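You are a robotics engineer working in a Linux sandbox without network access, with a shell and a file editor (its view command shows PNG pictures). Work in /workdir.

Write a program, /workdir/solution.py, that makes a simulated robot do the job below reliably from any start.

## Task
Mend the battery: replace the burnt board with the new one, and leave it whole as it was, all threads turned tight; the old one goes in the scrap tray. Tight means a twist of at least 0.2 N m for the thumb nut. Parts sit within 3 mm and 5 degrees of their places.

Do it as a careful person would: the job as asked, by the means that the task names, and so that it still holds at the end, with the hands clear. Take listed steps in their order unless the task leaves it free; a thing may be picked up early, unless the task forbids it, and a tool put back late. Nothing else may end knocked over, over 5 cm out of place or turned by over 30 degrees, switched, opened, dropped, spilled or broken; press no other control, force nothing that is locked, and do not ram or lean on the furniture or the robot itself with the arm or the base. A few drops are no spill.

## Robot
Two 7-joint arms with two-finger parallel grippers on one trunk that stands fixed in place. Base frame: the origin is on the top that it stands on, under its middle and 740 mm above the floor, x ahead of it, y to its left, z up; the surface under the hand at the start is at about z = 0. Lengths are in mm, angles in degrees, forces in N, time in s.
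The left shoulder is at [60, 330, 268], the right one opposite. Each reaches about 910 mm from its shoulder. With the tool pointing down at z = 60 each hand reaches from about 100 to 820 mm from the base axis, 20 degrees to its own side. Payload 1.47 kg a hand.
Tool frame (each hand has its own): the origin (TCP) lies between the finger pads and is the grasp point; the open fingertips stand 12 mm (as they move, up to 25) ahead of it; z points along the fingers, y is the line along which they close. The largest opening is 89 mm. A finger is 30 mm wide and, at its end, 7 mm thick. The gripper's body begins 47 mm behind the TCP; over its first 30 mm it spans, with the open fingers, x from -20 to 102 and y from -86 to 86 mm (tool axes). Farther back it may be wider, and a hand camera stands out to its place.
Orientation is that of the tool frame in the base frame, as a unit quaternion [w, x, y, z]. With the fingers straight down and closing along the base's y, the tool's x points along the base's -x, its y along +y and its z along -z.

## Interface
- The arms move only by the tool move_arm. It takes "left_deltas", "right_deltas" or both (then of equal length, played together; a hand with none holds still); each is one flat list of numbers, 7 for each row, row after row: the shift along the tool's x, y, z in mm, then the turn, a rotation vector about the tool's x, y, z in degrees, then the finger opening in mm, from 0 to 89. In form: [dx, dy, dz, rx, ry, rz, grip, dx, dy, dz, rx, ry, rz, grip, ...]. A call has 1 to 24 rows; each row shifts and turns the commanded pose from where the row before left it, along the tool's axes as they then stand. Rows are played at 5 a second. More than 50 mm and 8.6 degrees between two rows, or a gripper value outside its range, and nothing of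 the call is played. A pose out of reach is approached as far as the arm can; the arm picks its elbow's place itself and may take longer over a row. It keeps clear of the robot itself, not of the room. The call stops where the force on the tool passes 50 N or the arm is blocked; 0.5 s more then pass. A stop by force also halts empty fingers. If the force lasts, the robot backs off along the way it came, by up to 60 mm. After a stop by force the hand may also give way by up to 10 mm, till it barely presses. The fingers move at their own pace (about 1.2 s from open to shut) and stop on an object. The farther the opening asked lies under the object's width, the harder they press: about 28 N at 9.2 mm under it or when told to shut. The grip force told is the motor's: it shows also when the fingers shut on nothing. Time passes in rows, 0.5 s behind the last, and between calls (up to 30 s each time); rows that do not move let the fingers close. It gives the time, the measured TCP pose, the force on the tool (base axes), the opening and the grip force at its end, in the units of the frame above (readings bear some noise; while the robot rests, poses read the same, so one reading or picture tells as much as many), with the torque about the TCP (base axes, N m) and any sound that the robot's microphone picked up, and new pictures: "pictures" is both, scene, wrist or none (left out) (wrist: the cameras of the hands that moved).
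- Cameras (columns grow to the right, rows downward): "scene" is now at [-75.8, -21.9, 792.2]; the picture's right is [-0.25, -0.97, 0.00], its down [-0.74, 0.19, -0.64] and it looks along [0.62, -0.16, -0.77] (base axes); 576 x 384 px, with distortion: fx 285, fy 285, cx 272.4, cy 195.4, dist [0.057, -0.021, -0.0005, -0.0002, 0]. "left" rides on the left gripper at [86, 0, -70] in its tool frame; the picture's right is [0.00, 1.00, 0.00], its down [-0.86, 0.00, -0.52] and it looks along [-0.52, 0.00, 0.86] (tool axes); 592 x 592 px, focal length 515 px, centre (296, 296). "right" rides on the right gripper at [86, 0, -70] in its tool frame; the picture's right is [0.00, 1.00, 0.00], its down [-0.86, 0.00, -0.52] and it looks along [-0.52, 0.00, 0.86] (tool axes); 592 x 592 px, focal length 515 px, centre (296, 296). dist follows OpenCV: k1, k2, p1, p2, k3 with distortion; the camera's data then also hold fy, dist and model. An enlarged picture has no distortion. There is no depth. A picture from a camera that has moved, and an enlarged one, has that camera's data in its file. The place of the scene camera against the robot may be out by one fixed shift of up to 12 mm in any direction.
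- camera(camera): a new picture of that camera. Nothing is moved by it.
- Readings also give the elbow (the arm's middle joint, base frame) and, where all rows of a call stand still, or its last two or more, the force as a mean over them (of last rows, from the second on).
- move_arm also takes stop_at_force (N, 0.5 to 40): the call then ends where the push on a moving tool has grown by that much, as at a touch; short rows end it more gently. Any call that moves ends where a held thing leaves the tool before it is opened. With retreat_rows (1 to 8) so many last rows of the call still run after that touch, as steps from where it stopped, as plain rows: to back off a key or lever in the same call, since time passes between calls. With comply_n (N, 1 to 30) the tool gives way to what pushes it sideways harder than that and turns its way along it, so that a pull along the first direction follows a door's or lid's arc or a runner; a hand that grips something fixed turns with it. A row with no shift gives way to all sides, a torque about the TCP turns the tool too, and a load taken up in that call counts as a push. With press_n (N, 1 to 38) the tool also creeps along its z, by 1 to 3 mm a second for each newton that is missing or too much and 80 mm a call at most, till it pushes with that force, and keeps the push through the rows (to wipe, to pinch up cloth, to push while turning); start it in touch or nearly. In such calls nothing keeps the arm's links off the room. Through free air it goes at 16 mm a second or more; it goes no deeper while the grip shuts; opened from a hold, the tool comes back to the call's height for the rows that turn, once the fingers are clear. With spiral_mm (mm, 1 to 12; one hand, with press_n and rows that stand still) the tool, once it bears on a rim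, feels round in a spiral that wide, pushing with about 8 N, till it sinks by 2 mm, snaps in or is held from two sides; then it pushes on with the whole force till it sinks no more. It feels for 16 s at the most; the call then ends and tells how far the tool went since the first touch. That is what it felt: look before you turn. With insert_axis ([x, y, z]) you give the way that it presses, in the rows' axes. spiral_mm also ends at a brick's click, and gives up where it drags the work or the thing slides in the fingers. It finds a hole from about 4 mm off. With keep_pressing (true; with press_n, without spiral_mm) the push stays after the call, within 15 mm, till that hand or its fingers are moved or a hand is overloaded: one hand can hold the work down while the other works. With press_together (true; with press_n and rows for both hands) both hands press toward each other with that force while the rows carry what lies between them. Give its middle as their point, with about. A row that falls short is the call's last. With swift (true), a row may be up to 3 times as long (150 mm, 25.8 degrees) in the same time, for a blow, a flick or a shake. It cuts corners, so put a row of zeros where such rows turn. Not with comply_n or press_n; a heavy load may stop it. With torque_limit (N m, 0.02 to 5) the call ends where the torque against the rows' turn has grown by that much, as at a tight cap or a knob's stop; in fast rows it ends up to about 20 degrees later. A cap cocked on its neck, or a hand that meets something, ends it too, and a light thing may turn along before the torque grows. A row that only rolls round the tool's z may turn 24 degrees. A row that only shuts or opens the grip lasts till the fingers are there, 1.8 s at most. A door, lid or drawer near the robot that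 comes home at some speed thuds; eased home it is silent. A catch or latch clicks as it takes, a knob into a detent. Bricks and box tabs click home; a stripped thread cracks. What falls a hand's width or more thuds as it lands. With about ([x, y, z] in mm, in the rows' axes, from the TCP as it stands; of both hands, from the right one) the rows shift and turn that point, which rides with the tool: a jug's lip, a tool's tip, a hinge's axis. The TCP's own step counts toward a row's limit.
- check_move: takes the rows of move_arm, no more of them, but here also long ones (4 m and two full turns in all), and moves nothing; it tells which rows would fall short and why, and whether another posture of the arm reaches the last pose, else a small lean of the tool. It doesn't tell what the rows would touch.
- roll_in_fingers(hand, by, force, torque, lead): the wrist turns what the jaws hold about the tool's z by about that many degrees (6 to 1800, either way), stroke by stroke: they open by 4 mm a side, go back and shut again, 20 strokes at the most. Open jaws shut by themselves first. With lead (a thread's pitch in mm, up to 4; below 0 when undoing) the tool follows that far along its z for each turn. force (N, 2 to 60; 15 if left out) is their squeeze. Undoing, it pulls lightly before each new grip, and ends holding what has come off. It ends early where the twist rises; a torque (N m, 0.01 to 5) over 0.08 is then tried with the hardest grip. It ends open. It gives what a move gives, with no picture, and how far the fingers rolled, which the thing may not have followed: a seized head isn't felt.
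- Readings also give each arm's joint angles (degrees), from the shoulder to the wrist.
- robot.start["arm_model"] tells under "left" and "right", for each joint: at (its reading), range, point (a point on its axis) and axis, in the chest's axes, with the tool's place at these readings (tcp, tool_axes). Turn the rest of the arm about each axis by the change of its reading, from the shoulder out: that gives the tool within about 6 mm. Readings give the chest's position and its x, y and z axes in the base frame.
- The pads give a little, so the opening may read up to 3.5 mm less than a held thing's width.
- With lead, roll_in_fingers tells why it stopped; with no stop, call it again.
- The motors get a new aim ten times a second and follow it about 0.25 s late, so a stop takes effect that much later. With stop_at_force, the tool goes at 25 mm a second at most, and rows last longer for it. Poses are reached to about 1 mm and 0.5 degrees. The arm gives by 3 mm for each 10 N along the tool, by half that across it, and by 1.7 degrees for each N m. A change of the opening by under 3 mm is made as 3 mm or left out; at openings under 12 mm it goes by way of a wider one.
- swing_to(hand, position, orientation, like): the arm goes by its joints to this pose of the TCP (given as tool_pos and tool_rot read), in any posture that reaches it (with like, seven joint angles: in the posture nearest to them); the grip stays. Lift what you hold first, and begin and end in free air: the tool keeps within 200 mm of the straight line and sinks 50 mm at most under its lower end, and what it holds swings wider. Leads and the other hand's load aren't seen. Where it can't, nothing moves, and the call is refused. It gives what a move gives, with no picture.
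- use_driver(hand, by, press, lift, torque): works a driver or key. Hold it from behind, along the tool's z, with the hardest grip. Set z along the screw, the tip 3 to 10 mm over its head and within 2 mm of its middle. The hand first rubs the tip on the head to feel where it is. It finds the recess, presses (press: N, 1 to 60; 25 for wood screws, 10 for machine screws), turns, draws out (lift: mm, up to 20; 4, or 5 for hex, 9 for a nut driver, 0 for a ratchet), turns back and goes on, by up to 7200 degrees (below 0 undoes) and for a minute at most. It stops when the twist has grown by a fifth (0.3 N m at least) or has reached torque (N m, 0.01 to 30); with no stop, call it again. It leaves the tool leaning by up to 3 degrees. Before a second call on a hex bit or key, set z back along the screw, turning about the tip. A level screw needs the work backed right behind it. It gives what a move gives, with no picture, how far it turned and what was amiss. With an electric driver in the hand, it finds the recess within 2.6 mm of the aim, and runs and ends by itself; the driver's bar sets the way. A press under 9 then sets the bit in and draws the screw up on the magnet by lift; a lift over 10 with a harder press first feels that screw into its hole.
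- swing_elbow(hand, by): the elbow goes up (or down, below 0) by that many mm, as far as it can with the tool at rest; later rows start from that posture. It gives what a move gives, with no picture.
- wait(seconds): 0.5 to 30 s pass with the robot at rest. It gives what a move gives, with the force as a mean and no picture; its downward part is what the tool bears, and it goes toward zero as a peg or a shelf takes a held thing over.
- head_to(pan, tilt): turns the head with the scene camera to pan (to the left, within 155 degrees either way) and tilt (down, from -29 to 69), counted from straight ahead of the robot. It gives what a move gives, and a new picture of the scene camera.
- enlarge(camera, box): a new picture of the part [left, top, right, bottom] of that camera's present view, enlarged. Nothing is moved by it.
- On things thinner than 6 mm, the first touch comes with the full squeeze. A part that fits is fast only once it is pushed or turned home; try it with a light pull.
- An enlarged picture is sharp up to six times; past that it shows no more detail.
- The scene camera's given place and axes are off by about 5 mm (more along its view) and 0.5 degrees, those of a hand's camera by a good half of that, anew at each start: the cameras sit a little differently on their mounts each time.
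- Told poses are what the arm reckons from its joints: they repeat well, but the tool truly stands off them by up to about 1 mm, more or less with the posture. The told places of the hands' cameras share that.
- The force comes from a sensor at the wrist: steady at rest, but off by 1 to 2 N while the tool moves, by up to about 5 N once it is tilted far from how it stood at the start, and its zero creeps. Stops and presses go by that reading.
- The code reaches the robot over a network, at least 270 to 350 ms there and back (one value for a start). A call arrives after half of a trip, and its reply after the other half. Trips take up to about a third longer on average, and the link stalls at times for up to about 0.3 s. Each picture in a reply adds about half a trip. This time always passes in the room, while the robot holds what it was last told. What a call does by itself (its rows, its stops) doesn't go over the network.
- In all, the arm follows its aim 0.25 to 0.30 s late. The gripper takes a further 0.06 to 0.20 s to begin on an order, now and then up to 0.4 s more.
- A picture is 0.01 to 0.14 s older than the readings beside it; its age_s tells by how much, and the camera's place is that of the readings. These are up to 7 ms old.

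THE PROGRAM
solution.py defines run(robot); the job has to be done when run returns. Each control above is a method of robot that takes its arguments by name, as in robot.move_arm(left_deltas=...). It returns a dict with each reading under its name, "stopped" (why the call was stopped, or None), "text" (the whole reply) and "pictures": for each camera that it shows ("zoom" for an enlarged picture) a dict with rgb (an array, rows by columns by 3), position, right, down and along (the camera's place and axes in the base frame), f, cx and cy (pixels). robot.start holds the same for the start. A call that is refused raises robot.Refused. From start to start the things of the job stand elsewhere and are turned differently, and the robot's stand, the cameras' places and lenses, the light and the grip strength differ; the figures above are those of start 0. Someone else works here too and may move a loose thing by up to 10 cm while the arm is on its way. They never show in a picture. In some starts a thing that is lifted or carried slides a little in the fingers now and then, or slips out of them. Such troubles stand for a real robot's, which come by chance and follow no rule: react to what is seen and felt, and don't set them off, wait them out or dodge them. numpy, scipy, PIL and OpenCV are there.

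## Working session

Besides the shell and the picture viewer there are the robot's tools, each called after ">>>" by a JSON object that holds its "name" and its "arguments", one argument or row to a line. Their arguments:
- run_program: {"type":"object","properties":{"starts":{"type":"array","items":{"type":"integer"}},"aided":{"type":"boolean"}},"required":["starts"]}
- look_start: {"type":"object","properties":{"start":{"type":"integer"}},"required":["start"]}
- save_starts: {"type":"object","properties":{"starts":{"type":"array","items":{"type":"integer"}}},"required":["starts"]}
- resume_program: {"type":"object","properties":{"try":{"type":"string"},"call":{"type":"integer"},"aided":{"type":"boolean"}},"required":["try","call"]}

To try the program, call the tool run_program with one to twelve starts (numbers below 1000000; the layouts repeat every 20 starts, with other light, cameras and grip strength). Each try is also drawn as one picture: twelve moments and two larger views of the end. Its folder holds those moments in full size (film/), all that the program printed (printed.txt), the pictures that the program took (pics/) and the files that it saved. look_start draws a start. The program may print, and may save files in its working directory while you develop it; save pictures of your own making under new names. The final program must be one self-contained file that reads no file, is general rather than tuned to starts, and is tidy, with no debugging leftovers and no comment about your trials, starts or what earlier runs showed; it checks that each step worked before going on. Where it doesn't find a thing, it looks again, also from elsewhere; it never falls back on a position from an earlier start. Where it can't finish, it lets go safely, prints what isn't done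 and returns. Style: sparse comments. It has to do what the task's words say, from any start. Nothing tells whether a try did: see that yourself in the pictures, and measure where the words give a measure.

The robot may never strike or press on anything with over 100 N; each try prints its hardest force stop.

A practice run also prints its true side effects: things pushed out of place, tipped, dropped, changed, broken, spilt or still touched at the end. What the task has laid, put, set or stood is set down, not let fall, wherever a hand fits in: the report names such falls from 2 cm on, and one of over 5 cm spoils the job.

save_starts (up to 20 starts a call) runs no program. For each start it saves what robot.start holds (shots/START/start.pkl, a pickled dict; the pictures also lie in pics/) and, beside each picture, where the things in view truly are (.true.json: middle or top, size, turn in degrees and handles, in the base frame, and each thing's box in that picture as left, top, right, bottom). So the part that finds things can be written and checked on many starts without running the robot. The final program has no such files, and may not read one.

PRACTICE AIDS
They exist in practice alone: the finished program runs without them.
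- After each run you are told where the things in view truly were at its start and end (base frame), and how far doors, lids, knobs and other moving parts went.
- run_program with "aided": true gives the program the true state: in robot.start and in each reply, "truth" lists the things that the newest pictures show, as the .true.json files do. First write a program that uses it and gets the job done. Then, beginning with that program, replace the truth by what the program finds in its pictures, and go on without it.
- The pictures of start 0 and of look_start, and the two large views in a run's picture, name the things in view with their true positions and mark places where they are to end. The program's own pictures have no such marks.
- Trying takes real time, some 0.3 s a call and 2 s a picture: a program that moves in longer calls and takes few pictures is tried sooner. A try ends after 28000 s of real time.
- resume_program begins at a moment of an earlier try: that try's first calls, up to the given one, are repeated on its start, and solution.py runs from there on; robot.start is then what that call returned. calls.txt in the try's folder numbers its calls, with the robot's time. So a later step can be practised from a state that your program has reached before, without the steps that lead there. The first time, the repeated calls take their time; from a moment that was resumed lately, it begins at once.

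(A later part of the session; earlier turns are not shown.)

```bash
cd /workdir; cat dev/e_bench.py dev/d_shapes.py
```

```text
# ---------------------------------------------------------------- the bench and what is on it

class Grip(namedtuple("Grip", "cost pose width opening tipped", defaults=[None])):
    """A tool pose in a thing's frame. To turn a fallen thing over, it is set down in the pose `tipped`."""

    @property
    def release(self):
        return self if self.tipped is None else self._replace(pose=self.tipped, tipped=None)


def nut_grip(cost, T, release_lean=None):
    return Grip(cost, T, 25.2, 36.0, None if release_lean is None else grip_pose(0, 1.0, release_lean))


NUT_GRIPS = [nut_grip(0, grip_pose(turn, 2.5)) for turn in range(0, 360, 30)]
HATCH_GRIPS = [Grip(0, grip_pose(turn, 6), 11.9, 28.0) for turn in (0, 180)]
SPARE_HATCH_GRIPS = [Grip(cost + lean / 15, grip_pose(turn + half, height, lean), width, width + 10)
                     for turn, height, width, cost in ((0, 6, 11.9, 0), (0, 12, 11.9, 1), (90, 6, 49.8, 1))
                     for half in (0, 180) for lean in (0, 20, 40)]
BOARD_GRIPS = [Grip(max(lean / 15, -lean / 8) + cost, grip_pose(turn, 4, lean), width, width + 7)
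               for turn, width, cost in ((0, 18.0, 0), (180, 18.0, 0), (90, 29.0, 2), (270, 29.0, 2))
               for lean in (0, -15, 15, -25, 25, 35, 45)]


@cache
def hand(opening):
    """Points on the gripper's linkage, its camera and the wrist, in the tool's frame."""
    sides = np.array((-1, 1))
    return np.vstack([lattice((-20, 20), sides * (20 + opening / 2), [-25]),
                      lattice((-20, 20), sides * (36 + 0.44 * opening), [-36]),
                      lattice((-20, 20), sides * (53 + 0.37 * opening), (-47, -77)),
                      lattice((50, 75, 102), (-35, 0, 35), (-47, -80, -110))]
                     + [circle(0, 0, 48, z, 8)[0] for z in range(-77, -300, -40)])


FINGERS = lattice((-FINGER_HALF, FINGER_HALF), (-60, -30, 0, 30, 60), [TIP])
CELL = 10.0
GROUND = lattice(np.arange(-300, 1200, CELL), np.arange(-900, 900, CELL), [0]).reshape(150, 180, 3)


def on_ground(values, points):
    return ndimage.map_coordinates(np.float32(values), np.moveaxis((points - GROUND[0, 0])[..., :2] / CELL, -1, 0), order=1)


# A lie is one way in which a thing can rest. Its grips take a thing to its place, or, if it has fallen
# over, tip it a step toward the first lie. The spare grips only fetch it out of a tight corner.
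Lie = namedtuple("Lie", "shape grips held_shape spare_grips", defaults=[(), None, ()])
LEANING_GRIPS = [nut_grip(lean / 15, grip_pose(turn, 2, lean)) for turn in range(0, 360, 30) for lean in (20, 40)]
NUT_LIES = (
    Lie(NUT, NUT_GRIPS, HELD_NUT, NUT_GRIPS + LEANING_GRIPS),
    Lie(UPTURNED_NUT, [nut_grip(0, grip_pose(turn, 1.8, 57, -2.4), -25) for turn in range(0, 360, 30)],
        spare_grips=NUT_GRIPS + LEANING_GRIPS),
    Lie(STANDING_NUT, [nut_grip(0, grip_pose(0, 2, 35), -20), nut_grip(0.5, grip_pose(180, 4, 0, 5), 50),
                       nut_grip(1, grip_pose(180, 2.5, -20, 3), 30)],
        spare_grips=[Grip(abs(lean) / 20, pose(2 * X) @ grip_pose(turn, 3, lean), width, width + 11)
                     for turn, width in ((0, 25.2), (180, 25.2), (90, 14.5), (270, 14.5))
                     for lean in (0, -20, 20, 40)]),
)


class Thing:
    """Something on the bench. Its bulk is made up of blocks, each given as x, length, width and height."""

    def __init__(self, name, size, *lies, blocks=None):
        self.name, self.lies, self.lie = name, lies, lies[0]
        self.half = np.array(size) / 2
        self.blocks = np.array(blocks or [(0, *size)])
        self.hull = lattice(np.linspace(-1, 1, 5), (-1, 0, 1), (0, 2)) * self.half
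        self.pose = None
        self.fitters = []  # the arms that may handle it in the pack
        self.failures = []  # tool poses at which it wasn't got

    @property
    def shape(self):
        return self.lie.shape

    @property
    def fallen(self):
        return self.lie is not self.lies[0]

    def distance(self, points):
        halves = self.blocks[:, 1:] / 2
        excess = abs(apply(inv(self.pose), points)[..., None, :] - self.blocks[:, :1] * X - halves * Z) - halves
        return (norm(np.maximum(excess, 0)) + np.minimum(excess.max(-1), 0)).min(-1)

    def adopt(self, T, lie=None):
        """Take a measured pose; of the poses that look alike, the one nearest to the last."""
        self.lie = lie or self.lies[0]
        symmetry = self.shape.symmetry
        if not symmetry:
            T = T @ pose(turn=(0, 0, -yaw_of(T)))
        elif self.pose is not None:
            T = T @ pose(turn=(0, 0, round(wrap(yaw_of(self.pose) - yaw_of(T)) / symmetry) * symmetry))
        self.pose = T


class Leaflet(Thing):
    def __init__(self, *args):
        super().__init__(*args)
        self.hull[:, 1] = np.maximum(self.hull[:, 1], self.hull[:, 2] * LEAFLET_SLOPE - self.half[1])

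    def distance(self, points):
        x, y, z = np.moveaxis(apply(inv(self.pose), points), -1, 0)
        front = (z * LEAFLET_SLOPE - self.half[1] - y) / np.hypot(1, LEAFLET_SLOPE)
        return np.max([front, abs(x) - self.half[0], y - self.half[1], z - 2 * self.half[2]], axis=0) - 10


class Goal(namedtuple("Goal", "cost base local")):
    """A place for a thing, in the frame of its base; without a base it is on the bench."""

    @property
    def pose(self):
        return self.base.pose @ self.local if self.base else self.local


class Bench:
    def __init__(self, arms):
        self.arms = arms
        self.pack = Thing("pack", (262, 92, STUD_TOP), Lie(CLOSED_PACK), blocks=[
            (0, 262, 92, PACK_TOP), (BAY_X, 160, 24, STUD_TOP), (0, 280, 116, 26), (0, 316, 114, 8)])
        self.tray = Thing("scrap tray", (160, 110, 30), Lie(TRAY))
        self.leaflet = Leaflet("leaflet", (420, 193, 265), Lie(LEAFLET))
        self.hatch = Thing("hatch", (170, 76, 21), Lie(HATCH, HATCH_GRIPS, HATCH, SPARE_HATCH_GRIPS),
                           blocks=[(0, 170, 76, 4), (0, 54, 20, 21)])
        self.nuts = [Thing("thumb nut", (26, 26, 15), *NUT_LIES) for _ in STUDS_X]
        self.studs = dict(zip(self.nuts, STUDS_X))
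        self.old = Thing("burnt board", (96, 52, 16), Lie(BURNT_BOARD, BOARD_GRIPS, BOARD))
        self.new = Thing("new board", (96, 52, 16), Lie(NEW_BOARD, BOARD_GRIPS, BOARD))
        self.plates = [self.hatch, self.old, self.new]
        self.things = [self.pack, self.tray, self.leaflet] + self.plates + self.nuts
        self.free = np.zeros(GROUND.shape[:2], bool)
        self.extent = ~self.free
        self.back = np.inf
        self.headroom = 12.0  # kept when crossing over things; it grows with each bump

    def map(self, views):
        """Note the bare mat, its extent, and its back edge, where the bench's frame stands."""
        self.free |= evidence(views, "green", GROUND) > 0.8
        parts = ndimage.label(ndimage.binary_opening(self.free))[0]
        mat = np.isin(parts, parts[(self.pack.distance(GROUND) < 120) & (parts > 0)])
        outline = cv2.convexHull(np.int32(np.argwhere(mat.T)))
        self.extent = ndimage.binary_dilation(cv2.fillConvexPoly(np.uint8(mat), outline, 1), iterations=4)
        self.back = apply(inv(self.pack.pose), GROUND[mat])[:, 1].max()

    def could_hold(self, thing, points):
        return (on_ground(self.extent, points) > 0.5) & (self.to_robot(points) > thing.half[1] - 40)

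    def likely_yaws(self, thing):
        """The leaflet faces the front of the bench; other things may lie any way round."""
        return (yaw_of(self.pack.pose) - 50, yaw_of(self.pack.pose) + 50) if thing is self.leaflet else None

    def to_back(self, points):
        return self.back - apply(inv(self.pack.pose), points)[..., 1]

    def to_things(self, points, without=None):
        return np.min([t.distance(points) for t in self.things if t is not without and t.pose is not None], axis=0)

    def to_robot(self, points):
        posts = [np.zeros(2)] + [arm.shoulder[:2] for arm in self.arms]
        return np.min([norm(points[..., :2] - post) - 65 for post in posts], axis=0)

    def room(self, points, without=None):
        return min(points[..., 2].min(), self.to_things(points, without).min(), self.to_back(points).min())

    def over_pack(self, points):
        return (abs(apply(inv(self.pack.pose), points)[..., :2]) < (135, 50)).all(-1)

    def has_level(self, z, points):
        if z == BOARD_SEAT:
            return (abs(apply(inv(self.pack.pose @ pose(BAY_X * X)), points)[..., :2]) < (55, 32)).all(-1)
        return self.over_pack(points) == (z > BOARD_SEAT)

    def level_under(self, thing):
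        """Height of the surface that a thing lies on."""
        if self.over_pack(thing.pose[:3, 3]):
            return min((BOARD_SEAT, PACK_TOP, HATCH_TOP, STUD_TOP), key=lambda level: abs(level - thing.pose[2, 3]))
        in_tray = thing is not self.tray and self.tray.distance(at_height(thing.pose, 15)[:3, 3]) < -5
        return TRAY_FLOOR if in_tray else 0.0

    def levels(self, thing):
        """Heights at which a thing may have come to rest."""
        return [0.0] + [BOARD_SEAT] * (thing in self.plates) + [PACK_TOP + 2, STUD_TOP] * bool(thing.lie.grips)

    def on_stud(self, thing):
        x, y, _ = apply(inv(self.pack.pose), thing.pose[:3, 3])
        return not thing.fallen and np.hypot(x - self.studs.get(thing, np.inf), y) < 4

    def lies_aside(self, thing):
        points = apply(thing.pose, thing.hull)
        return (not thing.fallen and points[:, 2].max() < 2 * thing.half[2] + 2
                and self.to_things(points, thing).min() > 20)

    def unmistakable(self, thing, view):
        """The view without the other things that show this one's colours."""
        if thing in self.nuts:
            view = view.without_label(apply(self.pack.pose, LABEL))
            boards = [board for board in (self.old, self.new) if not self.over_pack(board.pose[:3, 3])]
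            others = self.nuts + boards + [self.leaflet]
        else:
            others = {self.old: [self.new], self.new: [self.old], self.hatch: [self.leaflet]}.get(thing, [])
        for other in others:
            if other is not thing and other.pose is not None:
                view = view.behind(apply(other.pose, other.hull))
        return view

    def spots(self, thing, count=400):
        """Bare places on the mat for a thing; the roomy ones near the pack cost least."""
        spare = np.min([self.to_things(GROUND + 5 * Z, thing), self.to_robot(GROUND) - 10,
                        CELL * ndimage.distance_transform_edt(self.free) + 5], axis=0)
        cells = GROUND[::2, ::2][spare[::2, ::2] > thing.half[1] + 15]
        found, wanted = [], 100 if thing.fallen else 50
        for yaw in yaw_of(self.pack.pose) + np.arange(0, 360, 30 if thing.shape.symmetry else 90):
            least = on_ground(spare, cells[:, None] + apply(flat(0, 0, 0, yaw), thing.hull)).min(1)
            costs = norm(cells - self.pack.pose[:3, 3]) / 150 + np.maximum(0, wanted - least) / 25
            found += [(cost, p, yaw) for cost, p in zip(costs[least > 15], cells[least > 15])]
        return [Goal(cost, None, flat(*p, yaw)) for cost, p, yaw in sorted(found, key=by_cost)[:count]]

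    def occupied(self, thing, T, view):
        points = apply(T, lattice(np.linspace(-1, 1, 9), np.linspace(-1, 1, 5), [0]) * (thing.half + 10))
        return (evidence([view], "green", points) < -0.5).sum() > 4

    def block(self, T):
        self.free &= norm(GROUND - T[:3, 3]) > 30

    def strain(self, arm, T, thing=None, opening=AJAR):
        """How awkward a tool pose is for the arm; infinite where it is out of the question."""
        stretch, roll = arm.stretch(T), abs(arm.roll(T))
        if not REACH[0] < stretch < REACH[1] or roll > 168:
            return np.inf
        body = apply(T, hand(opening))
        room = self.room(body, thing)
        to_mast = norm(np.linspace(arm.shoulder, backed(T, WRIST_BACK)[:3, 3], 20)[:, :2]).min()
        if room < 3 or to_mast < 70:
            return np.inf
        return (max(0, 190 - stretch, stretch - 610) + max(0, roll - 130) + 2 * max(0, 25 - room)
                + max(0, 30 - self.to_robot(body).min()) + max(0, 130 - to_mast)) / 15

    def cramp(self, thing, grip):
        """How likely the open fingers are to land on something next to the thing."""
        T = thing.pose @ grip.pose
        fingers = apply(T, lattice((-FINGER_HALF, FINGER_HALF), np.outer((-1, 1), np.add((0, 10), grip.opening / 2)).ravel(),
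                                   (0, TIP)))
        gap = min(other.distance(fingers).min() for other in self.things
                  if other is not thing and other.pose is not None and other.distance(thing.pose[:3, 3] + Z) > 0)
        return max(0, 5 - gap) + 6 * (gap < 0) + 4 * sum(sum(apart(T, failure)) < 20 for failure in thing.failures)

    def routes(self, arm, start, roll, goal, load=None, grip=None):
        """Ways from start to goal that keep the hand and its load off everything known, the lowest first."""
        body = np.vstack([hand(WIDE), FINGERS] + ([apply(inv(grip.pose), load.hull)] if load else []))
        margin = min(20, *[self.room(apply(T, body), load) - 1 for T in (start, goal)])
        least = min(REACH[0], arm.stretch(start) - 5)
        low, high = sorted((start[2, 3], goal[2, 3]))
        for z in sorted({max(low, z) for z in (min(high, 150), 150, 210, 270, 350, high)}):
            above = [at_height(T, max(z, T[2, 3])) for T in (start, goal)]
            for bend in (0.5, 0, 1):
                stations = [above[0]] + arm.sweep(above[0], roll, above[1], bend) + [goal]
                poses = through(start, stations) or [goal]
                points = np.array([apply(T, body) for T in poses])
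                crossing = np.array([apply(T, body) for T in through(above[0], stations[1:-1], 20) or [goal]])
                if (all(least < arm.stretch(T) < REACH[1] for T in poses) and self.room(points, load) > margin
                        and self.room(crossing, load) > self.headroom
                        and (not load or self.to_robot(points[:, -len(load.hull):]).min() > 5)):
                    yield stations


# ---------------------------------------------------------------- shapes

# A patch is a level set of points that should show one colour. A rim is an edge across which a
# layer of the picture falls; where its side wall is in view it is sought `drop` lower, or not at all.
# Bumps are parts that stand up and may hide a rim.
Patch = namedtuple("Patch", "colour weight points")
Rim = namedtuple("Rim", "layer drop points normals")
Shape = namedtuple("Shape", "symmetry patches rims bumps", defaults=[()])


def patch(colour, weight, xs, ys, z):
    return Patch(colour, weight, lattice(xs, ys, [z]))


def rectangle(x, y, length, width, z, step=4.0):
    points, normals = [], []
    for normal, along, out, span in ((X, Y, length, width), (Y, X, width, length)):
        for sign, t in itertools.product((-1, 1), np.linspace(-0.45, 0.45, max(2, int(span / step)))):
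            points.append((x, y, z) + sign * normal * out / 2 + along * span * t)
            normals.append(sign * normal)
    return np.array(points), np.array(normals)


def circle(x, y, radius, z, count, hole=False):
    angles = np.arange(count) * 2 * np.pi / count
    spokes = np.column_stack([np.cos(angles), np.sin(angles), np.zeros(count)])
    return (x, y, z) + radius * spokes, -spokes if hole else spokes


def arch(x, radius, side):
    """The upper edge of a disc on a nut that stands on its rim."""
    angles = np.radians(np.linspace(-50, 50, int(1.4 * radius)))
    points = np.outer(np.sin(angles), Y) * radius + np.outer(np.cos(angles), Z) * radius + (x, 0, 12.7)
    return points, np.tile(side * X, (len(angles), 1))


def border(colour, weight, length, width, z, step):
    return Patch(colour, weight, rectangle(0, 0, length, width, z, step)[0])


def turned(shape, T):
    """The rims and bumps of a shape, turned by T."""
    rims = [rim._replace(points=apply(T, rim.points), normals=apply(T, rim.normals)) for rim in shape.rims]
    return Shape(0, [], rims, [apply(T, bump) for bump in shape.bumps])


def shifted(rims, offset):
    return [rim._replace(points=rim.points + offset) for rim in rims]


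PACK_TOP, HATCH_TOP, STUD_TOP, BOARD_SEAT, TRAY_FLOOR = 68.0, 72.0, 80.0, 50.0, 4.0
BAY_X, STUDS_X = 30.0, (-40.0, 100.0)
PACK_ROOF = lattice((-130, 130), (-45, 45), [PACK_TOP])
BAY_MOUTH = lattice((BAY_X - 51, BAY_X + 51), (-29, 29), [PACK_TOP])
LABEL = lattice((-123.6, -64.8), (-25.3, 25.3), [PACK_TOP])
LEAFLET_SLOPE = np.tan(np.radians(30))

NUT = Shape(0, [
    Patch("yellow", 2, circle(0, 0, 8.5, 15, 12)[0]),
    Patch("not yellow", 1, circle(0, 0, 24, 8, 16)[0]),
], [
    Rim("warm", None, *circle(0, 0, 12.3, 15, 48)),
    Rim("light", 0, *circle(0, 0, 3.2, 15, 24, hole=True)),
])
HELD_NUT = NUT._replace(rims=[Rim("warm", 0, *circle(0, 0, 12.0, 15, 48)), NUT.rims[1]])
UPTURNED_NUT = NUT._replace(rims=[Rim("warm", None, *circle(0, 0, 12.3, 10.8, 48)), NUT.rims[1]])
STANDING_NUT = Shape(360, [
    patch("yellow", 1, (-3, 0, 3), (-3, 3), 25),
    patch("yellow", 1, (-3, 3), (-9, 9), 21.5),
    patch("yellow", 1, [7.7], (-3, 0, 3), 19.5),
    patch("not yellow", 1, [-8], (-3, 0, 3), 21),
    patch("not yellow", 1, (-8.5, 8.5), (-10, 10), 20),
    NUT.patches[1],
], [Rim("warm", 0, *arch(x, radius, np.sign(x))) for x, radius in ((-5.3, 12.5), (5.3, 12.5), (9.7, 7.2))]
   + [Rim("warm", 0, lattice(range(-4, 5, 2), [13.2 * side], [15]), np.tile(side * Y, (5, 1))) for side in (-1, 1)])
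HATCH = Shape(180, [
    border("grey", 2, 160, 66, 4, 12),
    patch("grey", 1, (-50, -40, 40, 50), (-18, 0, 18), 4),
    border("not grey", 3, 180, 85, 2, 12),
], [
    Rim("light", None, *rectangle(0, 0, 170.3, 76.3, 4)),
    Rim("light", 0, *circle(-70, 0, 3.9, 4, 16, hole=True)),
    Rim("light", 0, *circle(70, 0, 3.9, 4, 16, hole=True)),
])
BOARD = Shape(360, [
    border("blue", 2, 86, 44, 2, 10),
    patch("yellow", 1, (38, 42), (7, 13, 19), 8),
    border("not blue", 2, 112, 68, 0, 10),
], [
    Rim("bluish", 2, *rectangle(0, 0, 96, 52, 2, 2.5)),
    Rim("bluish", 0, *circle(-40, 16, 2.6, 2, 10, hole=True)),
    Rim("bluish", 0, *circle(40, -8, 2.6, 2, 10, hole=True)),
], [lattice((-15, 15), (-9, 9), (2, 16)), lattice((35, 45), (3, 25), (2, 9))])
NEW_BOARD = BOARD._replace(patches=BOARD.patches + [
    patch("grey", 0.7, (-10, 0, 10), (-5.2, -1.7, 1.7, 5.2), 16), border("not red", 0.7, 124, 80, 0, 20)])
BURNT_BOARD = BOARD._replace(patches=BOARD.patches + [patch("not grey", 0.7, (-10, 0, 10), (-5.2, 1.7, 5.2), 16)])
TRAY = Shape(180, [
    border("red", 2, 146, 96, 28, 12),
    border("not red", 1, 182, 132, 15, 12),
], [
    Rim("reddish", None, *rectangle(0, 0, 160, 110, 29)),
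])
PACK = Shape(360, [], [
    Rim("warm", 0, *rectangle(-94.2, 0, 58.8, 50.6, PACK_TOP, 2.5)),
    Rim("slate", None, *rectangle(0, 0, 259.8, 89.8, PACK_TOP)),
])
CLOSED_PACK = Shape(360, [
    patch("yellow", 2, (-113, -93, -73), (-17, 0, 17), PACK_TOP),
    patch("not yellow", 1, (-113, -93, -73), (-37, 37), PACK_TOP),
    patch("yellow", 1, np.add.outer(STUDS_X, (-6, 6)).ravel(), (-6, 6), 87),
    patch("grey", 2, np.arange(-15, 80, 15), (-28, -18, 18, 28), HATCH_TOP),
    border("green", 2, 380, 220, 0, 30),
], PACK.rims + shifted(HATCH.rims[:1], (BAY_X, 0, PACK_TOP))
   + [rim for x in STUDS_X for rim in shifted(NUT.rims, (x, 0, HATCH_TOP))])
OPEN_PACK = Shape(360, [], PACK.rims + [Rim("warm", 0, *rectangle(BAY_X + 54, 0, 6.4, 40.3, PACK_TOP, 2.0))])
LEAFLET = Shape(360, [
    patch("green", 3, np.arange(-200, 201, 25), (-108, -125), 0),
    patch("green", 2, (-240, -222, 222, 240), (-105, -90, -70), 0),
    patch("grey", 2, np.arange(-200, 201, 25), [-96 + 12 * LEAFLET_SLOPE], 12),
    patch("not green", 1, np.arange(-195, 196, 65), [-96 + 45 * LEAFLET_SLOPE], 45),
    patch("not green", 2, np.arange(-195, 196, 65), [-96 + 245 * LEAFLET_SLOPE], 245),
    patch("yellow", 1, (-175, -168, -38, -30), [-96 + 76 * LEAFLET_SLOPE], 76),
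    patch("yellow", 0.5, (87, 97), [-96 + 58 * LEAFLET_SLOPE], 58),
], [])


# ---------------------------------------------------------------- finding and measuring

def evidence(views, colour, points):
    """+1 where the points show this colour, -1 where they don't, 0 where no view has them."""
    seen = [view.in_sight(points) for view in views]
    votes = np.array([(2 * view.read(colour, view.project(points)) - 1) * s for view, s in zip(views, seen)])
    mean = votes.sum(0) / np.maximum(np.sum(seen, axis=0), 1)
    mat = {"green": 1, "not green": -1}.get(colour, 0)
    return np.where((mat * votes).max(0) > 0.8, mat, mean)  # mat that one view shows may be hidden in the others


def likeness(shape, views, T):
    return np.average([evidence(views, p.colour, apply(T, p.points)).mean() for p in shape.patches],
                      weights=[p.weight for p in shape.patches])


def search(shape, views, centre, radius, z=0.0, step=4.0, within=None, yaws=None):
    """The most likely level pose at height z around centre, and its likeness from -1 to 1."""
    pad = int(max(norm(p.points[:, :2]).max() for p in shape.patches) / step) + 2
    inner = 2 * int(radius / step) + 1
    axis = (np.arange(inner + 2 * pad) - pad - inner // 2) * step
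    grid = np.stack(np.meshgrid(centre[0] + axis, centre[1] + axis, [z], indexing="ij"), -1)[:, :, 0]
    maps = [np.float32(evidence(views, p.colour, grid + Z * p.points[0, 2]) * p.weight / len(p.points))
            for p in shape.patches]
    barred = 0 if within is None else 100 * ~within(grid[pad:-pad, pad:-pad])
    best, turn = (-np.inf, None), min(10.0, np.degrees(2.0 / pad))
    for yaw in np.arange(*(yaws or (0, max(shape.symmetry, 1))), turn):
        total = np.zeros((inner, inner), np.float32)
        for votes, p in zip(maps, shape.patches):
            for i, j, _ in np.rint(apply(flat(0, 0, 0, yaw), p.points) / step).astype(int) + pad:
                total += votes[i:i + inner, j:j + inner]
        total = cv2.GaussianBlur(total, (0, 0), 0.7) - barred
        i, j = np.unravel_index(total.argmax(), total.shape)
        if total[i, j] > best[0]:
            best = total[i, j], flat(*grid[i + pad, j + pad], yaw)
    return best[1], likeness(shape, views, best[1])


def edge_points(view, T, rim, reach):
    """Rim points, the pixels where they are seen, the direction across the edge, and how many were due."""
    facing = ((apply(inv(T), view.camera[:3, 3]) - rim.points) * rim.normals).sum(1) > 0
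    points = rim.points - np.outer(facing, Z) * (rim.drop or 0)
    due = view.in_sight(apply(T, points), reach + 2) & view.in_sight(apply(T, points + 1.5 * rim.normals))
    if rim.drop is None:
        due &= ~facing
    points, normals = points[due], rim.normals[due]
    pixels = view.project(apply(T, points))
    across = unit(view.project(apply(T, points + 0.1 * np.cross(Z, normals))) - pixels)[:, ::-1] * (1, -1)
    across *= np.sign(((view.project(apply(T, points + 0.1 * normals)) - pixels) * across).sum(1))[:, None]
    offsets = np.arange(-reach - 2, reach + 2.1, 0.5)
    profile = view.read(rim.layer, pixels[:, None] + offsets[:, None] * across[:, None])
    fall, offsets = profile[:, :-4] - profile[:, 4:], offsets[2:-2]
    peak = (fall * (1 - 0.4 * (offsets / (reach + 1)) ** 2))[:, 2:-2].argmax(1) + 2
    near = peak[:, None] + np.arange(-2, 3)
    top = np.take_along_axis(fall, near, 1)
    weights = np.maximum(top - top.min(1, keepdims=True), 1e-6)
    found = pixels + across * ((weights * offsets[near]).sum(1) / weights.sum(1))[:, None]
    clear = (top[:, 2] > 0.08) & (top[:, 2] >= top[:, [0, 4]].max(1))
    return points[clear], found[clear], across[clear], len(points)


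def fit(shape, views, start, play, reaches=(12, 7, 4, 3), mount_play=None):
    """Refine a pose on the edges. Returns it with the share of edge points that agree.

    play is how far the pose may be off: mm along and degrees about its x, y, z.
    With mount_play the mounting of the views' hand camera is refined as well.
    """
    scale = np.array([*play, *(mount_play or ())], float)
    arm = views[0].arm
    mount = arm and arm.mount

    def placed(x):
        change = x * scale
        if mount_play:
            arm.mount = mount @ pose(change[6:9], change[9:])
        return start @ pose(change[:3], change[3:6])

    def misses(x):
        T = placed(x)
        return np.concatenate([((view.project(apply(T, points)) - found) * across).sum(1)
                               for view, points, found, across in matches])

    def cost(x):
        miss = misses(x)
        return np.concatenate([np.sign(miss) * np.sqrt(np.log1p((miss / width) ** 2)), x])

    x = np.zeros(len(scale))
    for reach in reaches:
        matches, due, width = [], 0, reach / 4
        T = placed(x)
        for view in views:
            for bump in shape.bumps:
                view = view.behind(apply(T, bump))
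            points, found, across, counts = zip(*[edge_points(view, T, rim, reach) for rim in shape.rims])
            matches.append((view, np.vstack(points), np.vstack(found), np.vstack(across)))
            due += sum(counts)
        x = least_squares(cost, x, max_nfev=12).x
    return placed(x), (abs(misses(x)) < 1.5).sum() / max(due, 20)
```

```bash
cd /workdir; cat dev/a_geom.py dev/b_arm.py dev/c_view.py dev/spy.py dev/vt.py; cat dev/odd.sh dev/brief.sh
```

```text
"""Replace the burnt board of the scooter pack and close the pack again."""
import contextlib
import copy
import itertools
from collections import namedtuple
from functools import cache, partial
from operator import itemgetter

import cv2
import numpy as np
from scipy import ndimage
from scipy.optimize import least_squares
from scipy.spatial.transform import Rotation

X, Y, Z = np.eye(3)
by_cost = itemgetter(0)


class Trouble(Exception):
    """A step cannot be finished."""


class Bump(Trouble):
    """An arm has met something in what was thought to be free air."""


class Missing(Trouble):
    """A thing is not where it was thought to be."""

    def __init__(self, thing):
        super().__init__(f"the {thing.name} is not to be found")
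        self.thing = thing


# ---------------------------------------------------------------- geometry

def pose(p=(0, 0, 0), turn=(0, 0, 0)):
    """Rigid transform from a shift in mm and a rotation vector in degrees."""
    T = np.eye(4)
    T[:3, :3] = Rotation.from_rotvec(np.array(turn, float), degrees=True).as_matrix()
    T[:3, 3] = p
    return T


def flat(x, y, z, yaw):
    return pose((x, y, z), (0, 0, yaw))


def inv(T):
    return np.linalg.inv(T)


def apply(T, points):
    return np.asarray(points) @ T[:3, :3].T + T[:3, 3]


def raised(T, dz):
    return pose((0, 0, dz)) @ T


def backed(T, distance):
    return T @ pose((0, 0, -distance))


def at_height(T, z):
    return raised(T, z - T[2, 3])


def turn_of(T):
    return Rotation.from_matrix(T[:3, :3]).as_rotvec(degrees=True)


def yaw_of(T):
    return np.degrees(np.arctan2(T[1, 0], T[0, 0]))


def tilt_of(T):
    return np.degrees(np.arccos(min(1.0, abs(T[2, 2]))))


def wrap(angle):
    return (angle + 180) % 360 - 180


def norm(v):
    return np.linalg.norm(v, axis=-1)


def unit(v):
    return v / norm(v)[..., None]


def apart(A, B):
    """Distance and angle between two poses."""
    D = inv(A) @ B
    return norm(D[:3, 3]), norm(turn_of(D))


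def line(A, B, step=40.0, turn=8.0):
    """Poses on the straight way from A (left out) to B."""
    spin = turn_of(inv(A) @ B)
    n = int(max(1, np.ceil(norm(B[:3, 3] - A[:3, 3]) / step), np.ceil(norm(spin) / turn)))
    poses = []
    for t in np.arange(1, n + 1) / n:
        T = A @ pose(turn=spin * t)
        T[:3, 3] = A[:3, 3] + t * (B[:3, 3] - A[:3, 3])
        poses.append(T)
    return poses


def through(start, stations, step=40.0):
    return [T for A, B in zip([start] + stations, stations) if max(apart(A, B)) > 0.01 for T in line(A, B, step)]


def nearest(poses, T):
    return min(poses, key=lambda other: norm(other[:3, 3] - T[:3, 3]))


def lattice(xs, ys, zs):
    return np.array(list(itertools.product(xs, ys, zs)), float)
# ---------------------------------------------------------------- arms

TIP = 24.5  # fingertips ahead of the TCP at a narrow opening
FINGER_HALF = 15.0
WRIST_BACK, WRIST_OFFSET = 247.0, 76.0
REACH = (152.0, 643.0)  # from the shoulder to the wrist centre
ROLL_STEP = 23.9
WIDE, AJAR = 89.0, 60.0


def grip_pose(turn, height, lean=0.0, shift=0.0):
    """Tool pose in a thing's frame, with the fingers' lowest edge at this height. Leaning lifts the camera."""
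    corner = FINGER_HALF * np.sin(np.radians(lean))
    return backed(pose(turn=(0, 0, turn)) @ pose((corner + shift, 0, height + abs(corner)), (180, 0, 0))
                  @ pose(turn=(0, lean, 0)), TIP)


class Arm:
    """One arm. `tool` is its measured pose, `aim` the commanded one, `grip` how it holds `held`."""

    def __init__(self, robot, side):
        self.robot, self.side = robot, side
        self.sign = 1 if side == "left" else -1
        self.shoulder = np.add(robot.start["chest position"], robot.start["arm_model"][side]["point"][0])
        self.mount = np.eye(4)
        self.held = self.grip = None
        self.read(robot.start)
        self.aim = self.first_tool = self.tool
        self.opening = WIDE

    def read(self, reply):
        w, x, y, z = reply[self.side + "_tool_rot"]
        self.tool = pose(reply[self.side + "_tool_pos"], Rotation.from_quat([x, y, z, w]).as_rotvec(degrees=True))
        self.force = np.array(reply[self.side + "_force"])
        self.twist = reply[self.side + "_moment"][2]
        self.gap = reply[self.side + "_finger_gap"]
        self.joints = reply[self.side + "_joint angles"]
        self.elbow = np.array(reply[self.side + "_elbow"])

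    def check_hold(self):
        thing = self.held
        if thing:
            thing.pose = self.tool @ inv(self.grip.pose)
            if self.gap < self.grip.width - 4:
                self.held = None
                raise Missing(thing)

    def look(self):
        reply = self.robot.move_arm(**self.rows([self.aim], [self.opening]), pictures="wrist")
        self.read(reply)
        self.check_hold()
        return View(reply["pictures"][self.side], self)

    def outward(self, p, axis):
        v = p - WRIST_BACK * axis - self.shoulder
        return unit(v - (v @ axis) * axis)

    def stretch(self, T):
        p, axis = T[:3, 3], T[:3, 2]
        return norm(p - WRIST_BACK * axis - WRIST_OFFSET * self.outward(p, axis) - self.shoulder)

    def roll(self, T):
        """Angle of the last joint about the tool's z, with the elbow up."""
        out = self.outward(T[:3, 3], T[:3, 2])
        return np.degrees(np.arctan2(np.cross(out, T[:3, 0]) @ T[:3, 2], out @ T[:3, 0]))

    def present_roll(self):
        joint = -self.sign * self.joints[6]
        return joint + wrap(self.roll(self.aim) - joint)

    def posed(self, p, roll, axis=-Z):
        p = np.asarray(p, float)
        out = self.outward(p, axis)
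        T = pose(p)
        T[:3, :3] = np.column_stack([out, np.cross(axis, out), axis])
        return T @ pose(turn=(0, 0, roll))

    def sweep(self, start, roll, goal, bend):
        """Stations that keep the last joint within its range; with bend 1 they circle the shoulder."""
        a, b = start[:3, 3] - self.shoulder, goal[:3, 3] - self.shoulder
        bearing = np.arctan2(a[1], a[0])
        swing = np.radians(wrap(np.degrees(np.arctan2(b[1], b[0]) - bearing)))
        count = int(np.clip(max(norm(b - a) / 70, abs(self.roll(goal) - roll) / 32), 0, 7)) + 1
        stations = []
        for t in np.arange(1, count + 1) / count:
            straight = a + t * (b - a)
            radius, angle = (1 - t) * norm(a[:2]) + t * norm(b[:2]), bearing + t * swing
            circling = np.array([radius * np.cos(angle), radius * np.sin(angle), straight[2]])
            stations.append(self.posed(self.shoulder + straight + bend * (circling - straight),
                                       (1 - t) * roll + t * self.roll(goal),
                                       unit((1 - t) * start[:3, 2] + t * goal[:3, 2])))
        return stations

    def reckon(self, joints):
        """The tool's pose at these joint angles."""
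        model, T = self.robot.start["arm_model"][self.side], np.eye(4)
        points = np.add(model["point"], self.robot.start["chest position"])
        for point, axis, angle in zip(points, np.array(model["axis"]), np.subtract(joints, model["at"])):
            T = T @ pose(point, axis * angle) @ pose(-point)
        return T @ self.first_tool

    def tuck(self):
        """Draw the hand up and in by the forearm and the wrist alone, so that the elbow stays where it is."""
        def sprawl(joints):
            T = self.reckon(joints)
            p = T[:3, 3] - self.shoulder
            return np.hypot(norm(p[:2]) - 250, p[2] - 330) + tilt_of(T)

        q = self.joints
        postures = [[*q[:3], elbow, q[4], wrist, q[6]] for elbow in range(35, 120, 5) for wrist in range(90, 170, 10)]
        for joints in sorted(postures, key=sprawl)[:24:4]:
            T = self.reckon(joints)
            x, y, z, w = Rotation.from_matrix(T[:3, :3]).as_quat().tolist()
            with contextlib.suppress(self.robot.Refused):
                self.read(self.robot.swing_to(hand=self.side, position=T[:3, 3].tolist(), orientation=[w, x, y, z],
                                              like=joints))
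                self.aim = self.tool
                return

    def lift_elbow(self):
        """The elbow wanders aside as the hand turns; bring it back up."""
        across = unit(np.cross(Z, backed(self.tool, WRIST_BACK)[:3, 3] - self.shoulder))
        if abs((self.elbow - self.shoulder) @ across) > 100:
            with contextlib.suppress(self.robot.Refused):
                self.read(self.robot.swing_elbow(hand=self.side, by=300))

    def rows(self, poses, openings):
        rows = []
        for last, T, opening in zip([self.aim] + poses, poses, openings):
            D = inv(last) @ T
            rows += [*D[:3, 3], *turn_of(D), opening]
        return {self.side + "_deltas": [round(float(v), 4) for v in rows]}

    def can_follow(self, stations):
        picks = np.unique(np.linspace(0, len(stations) - 1, 24).round().astype(int))
        try:
            reply = self.robot.check_move(**self.rows([stations[i] for i in picks], [self.opening] * 24))
        except self.robot.Refused:
            return False
        return "fall short" not in reply["text"]

    def play(self, poses, openings=None, **options):
        """Follow the poses, one a row. Returns why the arm stopped early, or None."""
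        openings = openings or [self.opening] * len(poses)
        for i in range(0, len(poses), 24):
            start, part = self.aim, poses[i:i + 24]
            reply = self.robot.move_arm(**self.rows(part, openings[i:]), **options)
            self.read(reply)
            self.aim, self.opening = part[-1], openings[i + len(part) - 1]
            stopped = reply["stopped"] or (apart(self.tool, self.aim)[0] > 12 and "it fell short")
            if stopped:
                on_line = "row's line" in stopped
                self.aim = nearest(through(start, part, 0.1), self.tool) if on_line else self.tool
            self.check_hold()
            if stopped:
                return stopped
        return None

    def follow(self, stations):
        """Pass the stations in free air and come to rest at the last. When stopped, back off."""
        poses = [self.aim] + through(self.aim, stations)
        stopped = self.play(poses[1:] + stations[-1:])
        if stopped:
            reached = np.argmin([sum(apart(T, self.tool)) for T in poses])
            self.play(through(self.aim, poses[max(0, reached - 2):max(1, reached)][::-1]))
            raise Bump(f"the {self.side} arm was stopped ({stopped})")

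    def settle(self, T):
        """Come to rest at T, and make up for what the joints lag behind."""
        self.follow([T])
        for _ in range(3):
            shift, turn = apart(self.tool, T)
            if shift > 0.5 or turn > 0.4:
                self.follow([T @ inv(self.tool) @ self.aim])

    def feel(self, T, step=1.5, force=4):
        """Move to T in short rows. Returns whether a touch ended it."""
        return bool(self.play(line(self.aim, T, step), stop_at_force=force))

    def rest(self, rows=2):
        self.play([self.aim] * rows)

    def fingers(self, opening):
        self.opening = opening
        self.rest(1)


# ---------------------------------------------------------------- pictures

def ramp(value, low, high):
    return np.clip((value - low) / (high - low), 0, 1)


class View:
    """One picture with its camera, its colour classes and what the fingers hide."""

    def __init__(self, picture, arm=None):
        self.told = pose(picture["position"])
        self.told[:3, :3] = Rotation.from_matrix(
            np.column_stack([picture[k] for k in ("right", "down", "along")])).as_matrix()
        self.arm = arm
        if arm:
            self.tool, self.gap = arm.tool, arm.gap
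        self.focal = np.array([picture["f"], picture.get("fy", picture["f"])])
        self.middle = np.array([picture["cx"], picture["cy"]]) - 0.5
        self.dist = picture.get("dist", np.zeros(5))
        self.rgb = cv2.GaussianBlur(np.float32(picture["rgb"]), (0, 0), 0.6)
        self.layers = self.classify()
        self.layers["covered"] = np.zeros(self.rgb.shape[:2], np.float32)
        self.layers["roof"] = np.full(self.rgb.shape[:2], -1000, np.float32)

    def classify(self):
        r, g, b = np.moveaxis(self.rgb, 2, 0) + 4
        top, low = np.maximum(np.maximum(r, g), b), np.minimum(np.minimum(r, g), b)
        green = ramp((g - np.maximum(r, (r + 3 * b) / 4)) / top, 0.08, 0.16) * ramp(top, 30, 45)
        level = np.median(g[green > 0.9]) if (green > 0.9).mean() > 0.03 else 115.0
        plain = 1 - ramp((top - low) / top, 0.2, 0.32)
        return {
            "green": green,
            "yellow": ramp((np.minimum(r, g) - b) / top, 0.12, 0.25) * ramp(g / r, 0.55, 0.65) * ramp(r / g, 0.85, 0.95),
            "blue": ramp((b - g) / top, 0.06, 0.16) * ramp((b - r) / top, 0.1, 0.2),
            "red": ramp((r - g) / top, 0.3, 0.45) * ramp((b - g) / top, -0.16, -0.1),
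            "grey": plain * ramp(g / level, 0.8, 1.0),
            "light": g / level,
            "warm": cv2.morphologyEx(((r + g) / 2 - b) / level, cv2.MORPH_CLOSE, np.ones((5, 5))),
            "bluish": (b - g) / level,
            "reddish": (r - g) / level,
            "slate": -(abs(r - g) + g / 2) / level,
        }

    @property
    def camera(self):
        return self.told @ self.arm.mount if self.arm else self.told

    def project(self, points):
        p = apply(inv(self.camera), points)
        xy = p[..., :2] / np.maximum(p[..., 2:], 1.0)
        rr = np.minimum((xy ** 2).sum(-1, keepdims=True), 2.0)
        return xy * (1 + self.dist[0] * rr + self.dist[1] * rr ** 2) * self.focal + self.middle

    def shadow(self, points, margin):
        """The pixels that the body spanned by the points takes up, with a margin that may be below 0."""
        mask = np.zeros_like(self.layers["covered"])
        ahead = apply(inv(self.camera), points)[:, 2] > 10
        if ahead.any():
            outline = cv2.convexHull(np.int32(self.project(points[ahead]).clip(-9999, 9999)))
            cv2.fillConvexPoly(mask, outline, 1.0)
            cv2.polylines(mask, [outline], True, float(margin > 0), 2 * abs(margin))
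        return mask

    def changed(self, **layers):
        view = copy.copy(self)
        view.layers = dict(self.layers, **layers)
        return view

    def behind(self, points):
        return self.changed(covered=np.maximum(self.layers["covered"], self.shadow(points, 4)))

    def under(self, roof, opening):
        """This view without what lies beneath a level roof, unless it shows through the opening."""
        hides = self.shadow(roof, 4) > self.shadow(opening, -4)
        return self.changed(roof=np.where(hides, roof[0, 2] - 4, self.layers["roof"]))

    def without_label(self, corners):
        """This view with a yellow label dulled, but not what lies on it."""
        inside = (self.shadow(corners, 6) > 0) & (self.layers["yellow"] > 0.1)
        if inside.sum() < 20:
            return self
        paper = np.uint8(inside & (norm(self.rgb - np.median(self.rgb[inside], axis=0)) < 45))
        rest = 1 - cv2.dilate(cv2.morphologyEx(paper, cv2.MORPH_CLOSE, np.ones((9, 9))), np.ones((2, 2)))
        return self.changed(yellow=self.layers["yellow"] * rest, warm=self.layers["warm"] * rest)

    def in_sight(self, points, margin=2):
        pixels = self.project(points)
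        seen = (pixels >= margin).all(-1) & (pixels <= np.array(self.rgb.shape[1::-1]) - 1 - margin).all(-1)
        seen &= (self.read("covered", pixels) < 0.5) & (self.read("roof", pixels) < points[..., 2])
        if self.arm:
            eye = apply(inv(self.tool), self.camera[:3, 3])
            ray = apply(inv(self.tool), points) - eye
            ahead, across = np.maximum(ray[..., 2], 1e-3), np.maximum(-ray[..., 0], 1e-3)
            enters = (eye[0] - FINGER_HALF - 3) / across
            leaves = np.minimum(np.minimum((eye[0] + FINGER_HALF + 3) / across, (TIP + 1 - eye[2]) / ahead), 1)
            between = abs(eye[1] + leaves * ray[..., 1]) < self.gap / 2 - 2
            beside = abs(eye[1] + enters * ray[..., 1]) > self.gap / 2 + 17 - 0.3 * (eye[2] + enters * ahead)
            seen &= (leaves < enters) | between | beside
        return seen

    def read(self, layer, pixels):
        if layer.startswith("not "):
            return 1 - self.read(layer[4:], pixels)
        return ndimage.map_coordinates(self.layers[layer], [pixels[..., 1], pixels[..., 0]], order=1, mode="nearest")




_log = open("log.txt", "w")
np.set_printoptions(precision=2, suppress=True, linewidth=250)
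def log(*a): _log.write(" ".join(str(x) for x in a) + "\n"); _log.flush()
import traceback
def show(T): return "(%.1f %.1f %.1f|%.1f %.1f)" % (*T[:3, 3], yaw_of(T), tilt_of(T))
class Spy:
    def __init__(s, robot):
        s._r = robot; s.start = robot.start; s.Refused = robot.Refused; s.n = 0; s.truth = robot.start.get("truth", []); s.last = None
    def __getattr__(s, name):
        def call(**k):
            s.n += 1
            try: r = getattr(s._r, name)(**k)
            except s.Refused as e: log("#%d %s REFUSED %s" % (s.n, name, str(e)[:200])); raise
            s.truth = r.get("truth", s.truth)
            side = "left" if ("left_deltas" in k or k.get("hand") == "left" or k.get("camera") == "left") else "right"
            opts = {a: b for a, b in k.items() if "deltas" not in a and a != "hand"}
            extra = " / ".join(l for l in r["text"].split("\n") if not l.startswith(("left_", "right_", "chest", "head pan", "clock", "left joints", "right joints", "stops so far")))
            extra = extra.replace("; the commanded pose now lies on the row's line, as far along as the tool got", "").replace("the force on the tool changed by as much as was asked", "TOUCH")
            t = ""
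            if side + "_tool_pos" in r and name != "camera":
                w, x, y, z = r[side + "_tool_rot"]; R = Rotation.from_quat([x, y, z, w]).as_matrix()
                d = k.get(side + "_deltas", [])
                t = "t%.0f n%d g%s p%s yaw%.1f tilt%.1f q%s F%s Mz%.2f gap%.1f/%.0f" % (r["clock"], len(d) // 7, d[-1] if d else "", r[side + "_tool_pos"], np.degrees(np.arctan2(R[1, 0], R[0, 0])), tilt_of(R), [int(v) for v in r[side + "_joint angles"]], r[side + "_force"], r[side + "_moment"][2], r[side + "_finger_gap"], r[side + "_grip_force"])
            if name == "check_move": log("#%d check %s %s" % (s.n, side[0].upper(), "ok" if "fall short" not in r["text"] else extra[:330])); return r
            log("#%d %s %s %s %s %s" % (s.n, name[:5], side[0].upper(), opts or "", t.replace(", ", ","), extra[:260]))
            cur = {str((x["name"][:7], x["centre"], x["yaw"], x["tilt"])).replace(" ", "").replace(".0", "").replace("'", "") for x in s.truth if "centre" in x}
            if s.last is not None and cur - s.last: log("      T", *sorted(cur - s.last))
            s.last = cur if s.last is None else cur | {c for c in s.last if c[:8] not in {d[:8] for d in cur}}
            return r
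        return call
"""offline helpers"""
import sys,json,glob,pickle,os,time
os.chdir('/workdir'); sys.path.insert(0,'dev')
for f in ('a_geom','b_arm','c_view','d_shapes'):
    if os.path.exists(f'dev/{f}.py'): exec(compile(open(f'dev/{f}.py').read(),f,'exec'))
from table import truth
np.set_printoptions(precision=2,suppress=True,linewidth=200)
CAM=pose((86,0,-70)); CAM[:3,:3]=Rotation.from_matrix(np.array([[0,1,0],[-.8565,0,-.516],[-.516,0,.8565]]).T).as_matrix()
class FakeArm:
    def __init__(s): s.mount=np.eye(4); s.gap=89; s.tool=np.eye(4)
def load(f,gap=89,arm=None):
    c=json.load(open(f+'.json')); c['rgb']=cv2.imread(f+'.png')[...,::-1]
    if 'scene' in f: return View(c)
    arm=arm or FakeArm(); arm.gap=gap
    v=View(c,arm); v.tool=v.told@inv(CAM); return v
def classes(v):
    o=np.zeros_like(v.rgb)
    for k,c in dict(green=(0,160,0),yellow=(255,255,0),blue=(0,0,255),red=(255,0,0),grey=(170,170,170)).items(): o+=v.layers[k][...,None]*c
    return np.clip(o,0,255).astype('u1')
def sheet(ims,cols,w,out='tmp/a.png'):
    ims=[cv2.resize(np.uint8(i),(w,int(w*i.shape[0]/i.shape[1])),interpolation=cv2.INTER_AREA) for i in ims]
    h=max(i.shape[0] for i in ims); ims=[np.pad(i,((0,h-i.shape[0]),(0,0),(0,0))) for i in ims]
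    while len(ims)%cols: ims.append(ims[0]*0)
    cv2.imwrite(out,np.vstack([np.hstack(ims[j:j+cols]) for j in range(0,len(ims),cols)])[...,::-1])
def show(T): return '(%.2f %.2f %.2f | yaw %.2f tilt %.2f)'%(*T[:3,3],yaw_of(T),tilt_of(T))
def draw(v,shape,T,k=1,reach=3):
    o=cv2.resize(np.uint8(v.rgb),None,fx=k,fy=k,interpolation=cv2.INTER_CUBIC)
    for rim in shape.rims:
        for p in v.project(apply(T,rim.points)): cv2.circle(o,tuple(np.int32((p+.5)*k)),0,(0,255,255),-1)
        P,f,a,n=edge_points(v,T,rim,reach)
        for p,m in zip(f,((v.project(apply(T,P))-f)*a).sum(1)): cv2.circle(o,tuple(np.int32((p+.5)*k)),1,(255,0,255) if abs(m)<1 else (255,0,0),-1)
    return o
def resid(views,shape,T):
    for rim in shape.rims:
        out=[]
        for v in views:
            P,f,a,n=edge_points(v,T,rim,3); m=-((v.project(apply(T,P))-f)*a).sum(1)
            out.append('%3d/%3d %5.2f±%.2f'%(len(m),n,np.median(m),np.std(m)) if len(m) else '      -           ')
        print('  %-10s'%rim.layer,*out)
def sides(views,rim,T,reach=5):
    """edge offsets in mm, by outward normal"""
    for v in views:
        P,f,a,n=edge_points(v,T,rim,reach)
        if not len(P): continue
        idx=[np.argmin(norm(rim.points[:,:2]-p[:2])) for p in P]; N=rim.normals[idx]
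        p0=v.project(apply(T,P)); k=((v.project(apply(T,P+.1*N))-p0)*a).sum(1)/.1; d=((f-p0)*a).sum(1)/k
        print('   ',*['%s %5.2f(%2d)'%(nm,np.median(d[N@e>.7]),(N@e>.7).sum()) if (N@e>.7).sum()>2 else nm+'    -     ' for nm,e in (('-x',-X),('+x',X),('-y',-Y),('+y',Y))])
#!/bin/bash
# odd.sh run-prefix... : only the unusual lines
for r in "$@"; do for d in /workdir/runs/$r*; do echo "=== $(basename $d) $(tail -1 $d/calls.txt)"; /workdir/dev/brief.sh $(basename $d)/ 2>/dev/null | awk '
/ check [LR] /{c++; next}
/ way /{next}
/ seen /{ for(i=1;i<=NF;i++) if ($i ~ /^[01]\.[0-9][0-9]$/) { if ($i < 0.8 || $NF != 0) print; break }; next}
/ pack \(/{ if ($NF < 0.7 && $NF > 0) print; next}
/ in hand /{ n=split($0,a,"]"); split(a[3],b," "); if (b[1] < 0.8 || b[2] > 1) print; next}
/ put .*height/{ if ($NF > 1.5 || $NF < -1.5) print; next}
/ nut \[/{ if ($NF > 79 || $0 !~ /\[0\. 0\. 0\.\]/) print; next}
/ spot /{ for(i=1;i<=NF;i++) if ($i ~ /^-?[01]\.[0-9][0-9]$/) { if ($i < 0.65) print; break }; next}
/ == | back | twists| loose | strokes 10| seated| calibrated/{next}
{print} END{print "failed checks:", c+0}' | cut -c1-200; done; done
#!/bin/bash
# brief.sh run [from-step-regex] : decisions, failed checks and unexpected stops, each with the last call number
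awk '/^#/{n=$1} /^#[0-9]+ check . ok/{next} /^#[0-9]+ check/{print substr($0,1,170); next} /^#/{ if ($0 ~ /stopped|REFUSED|heard|sound|left the/ && $0 !~ /TOUCH|torque_limit/) print substr($0,1,330); next} /^      T/{next} /^   sight/{next} /^    ~|^  File|^Traceback|^$/{next} {print n, substr($0,1,200)}' $(ls -d /workdir/runs/${1%/}$([[ $1 == */ ]] || echo "*") | head -1)/log.txt | tr -s ' ' | sed -n "/${2:-.}/,\$p"
```

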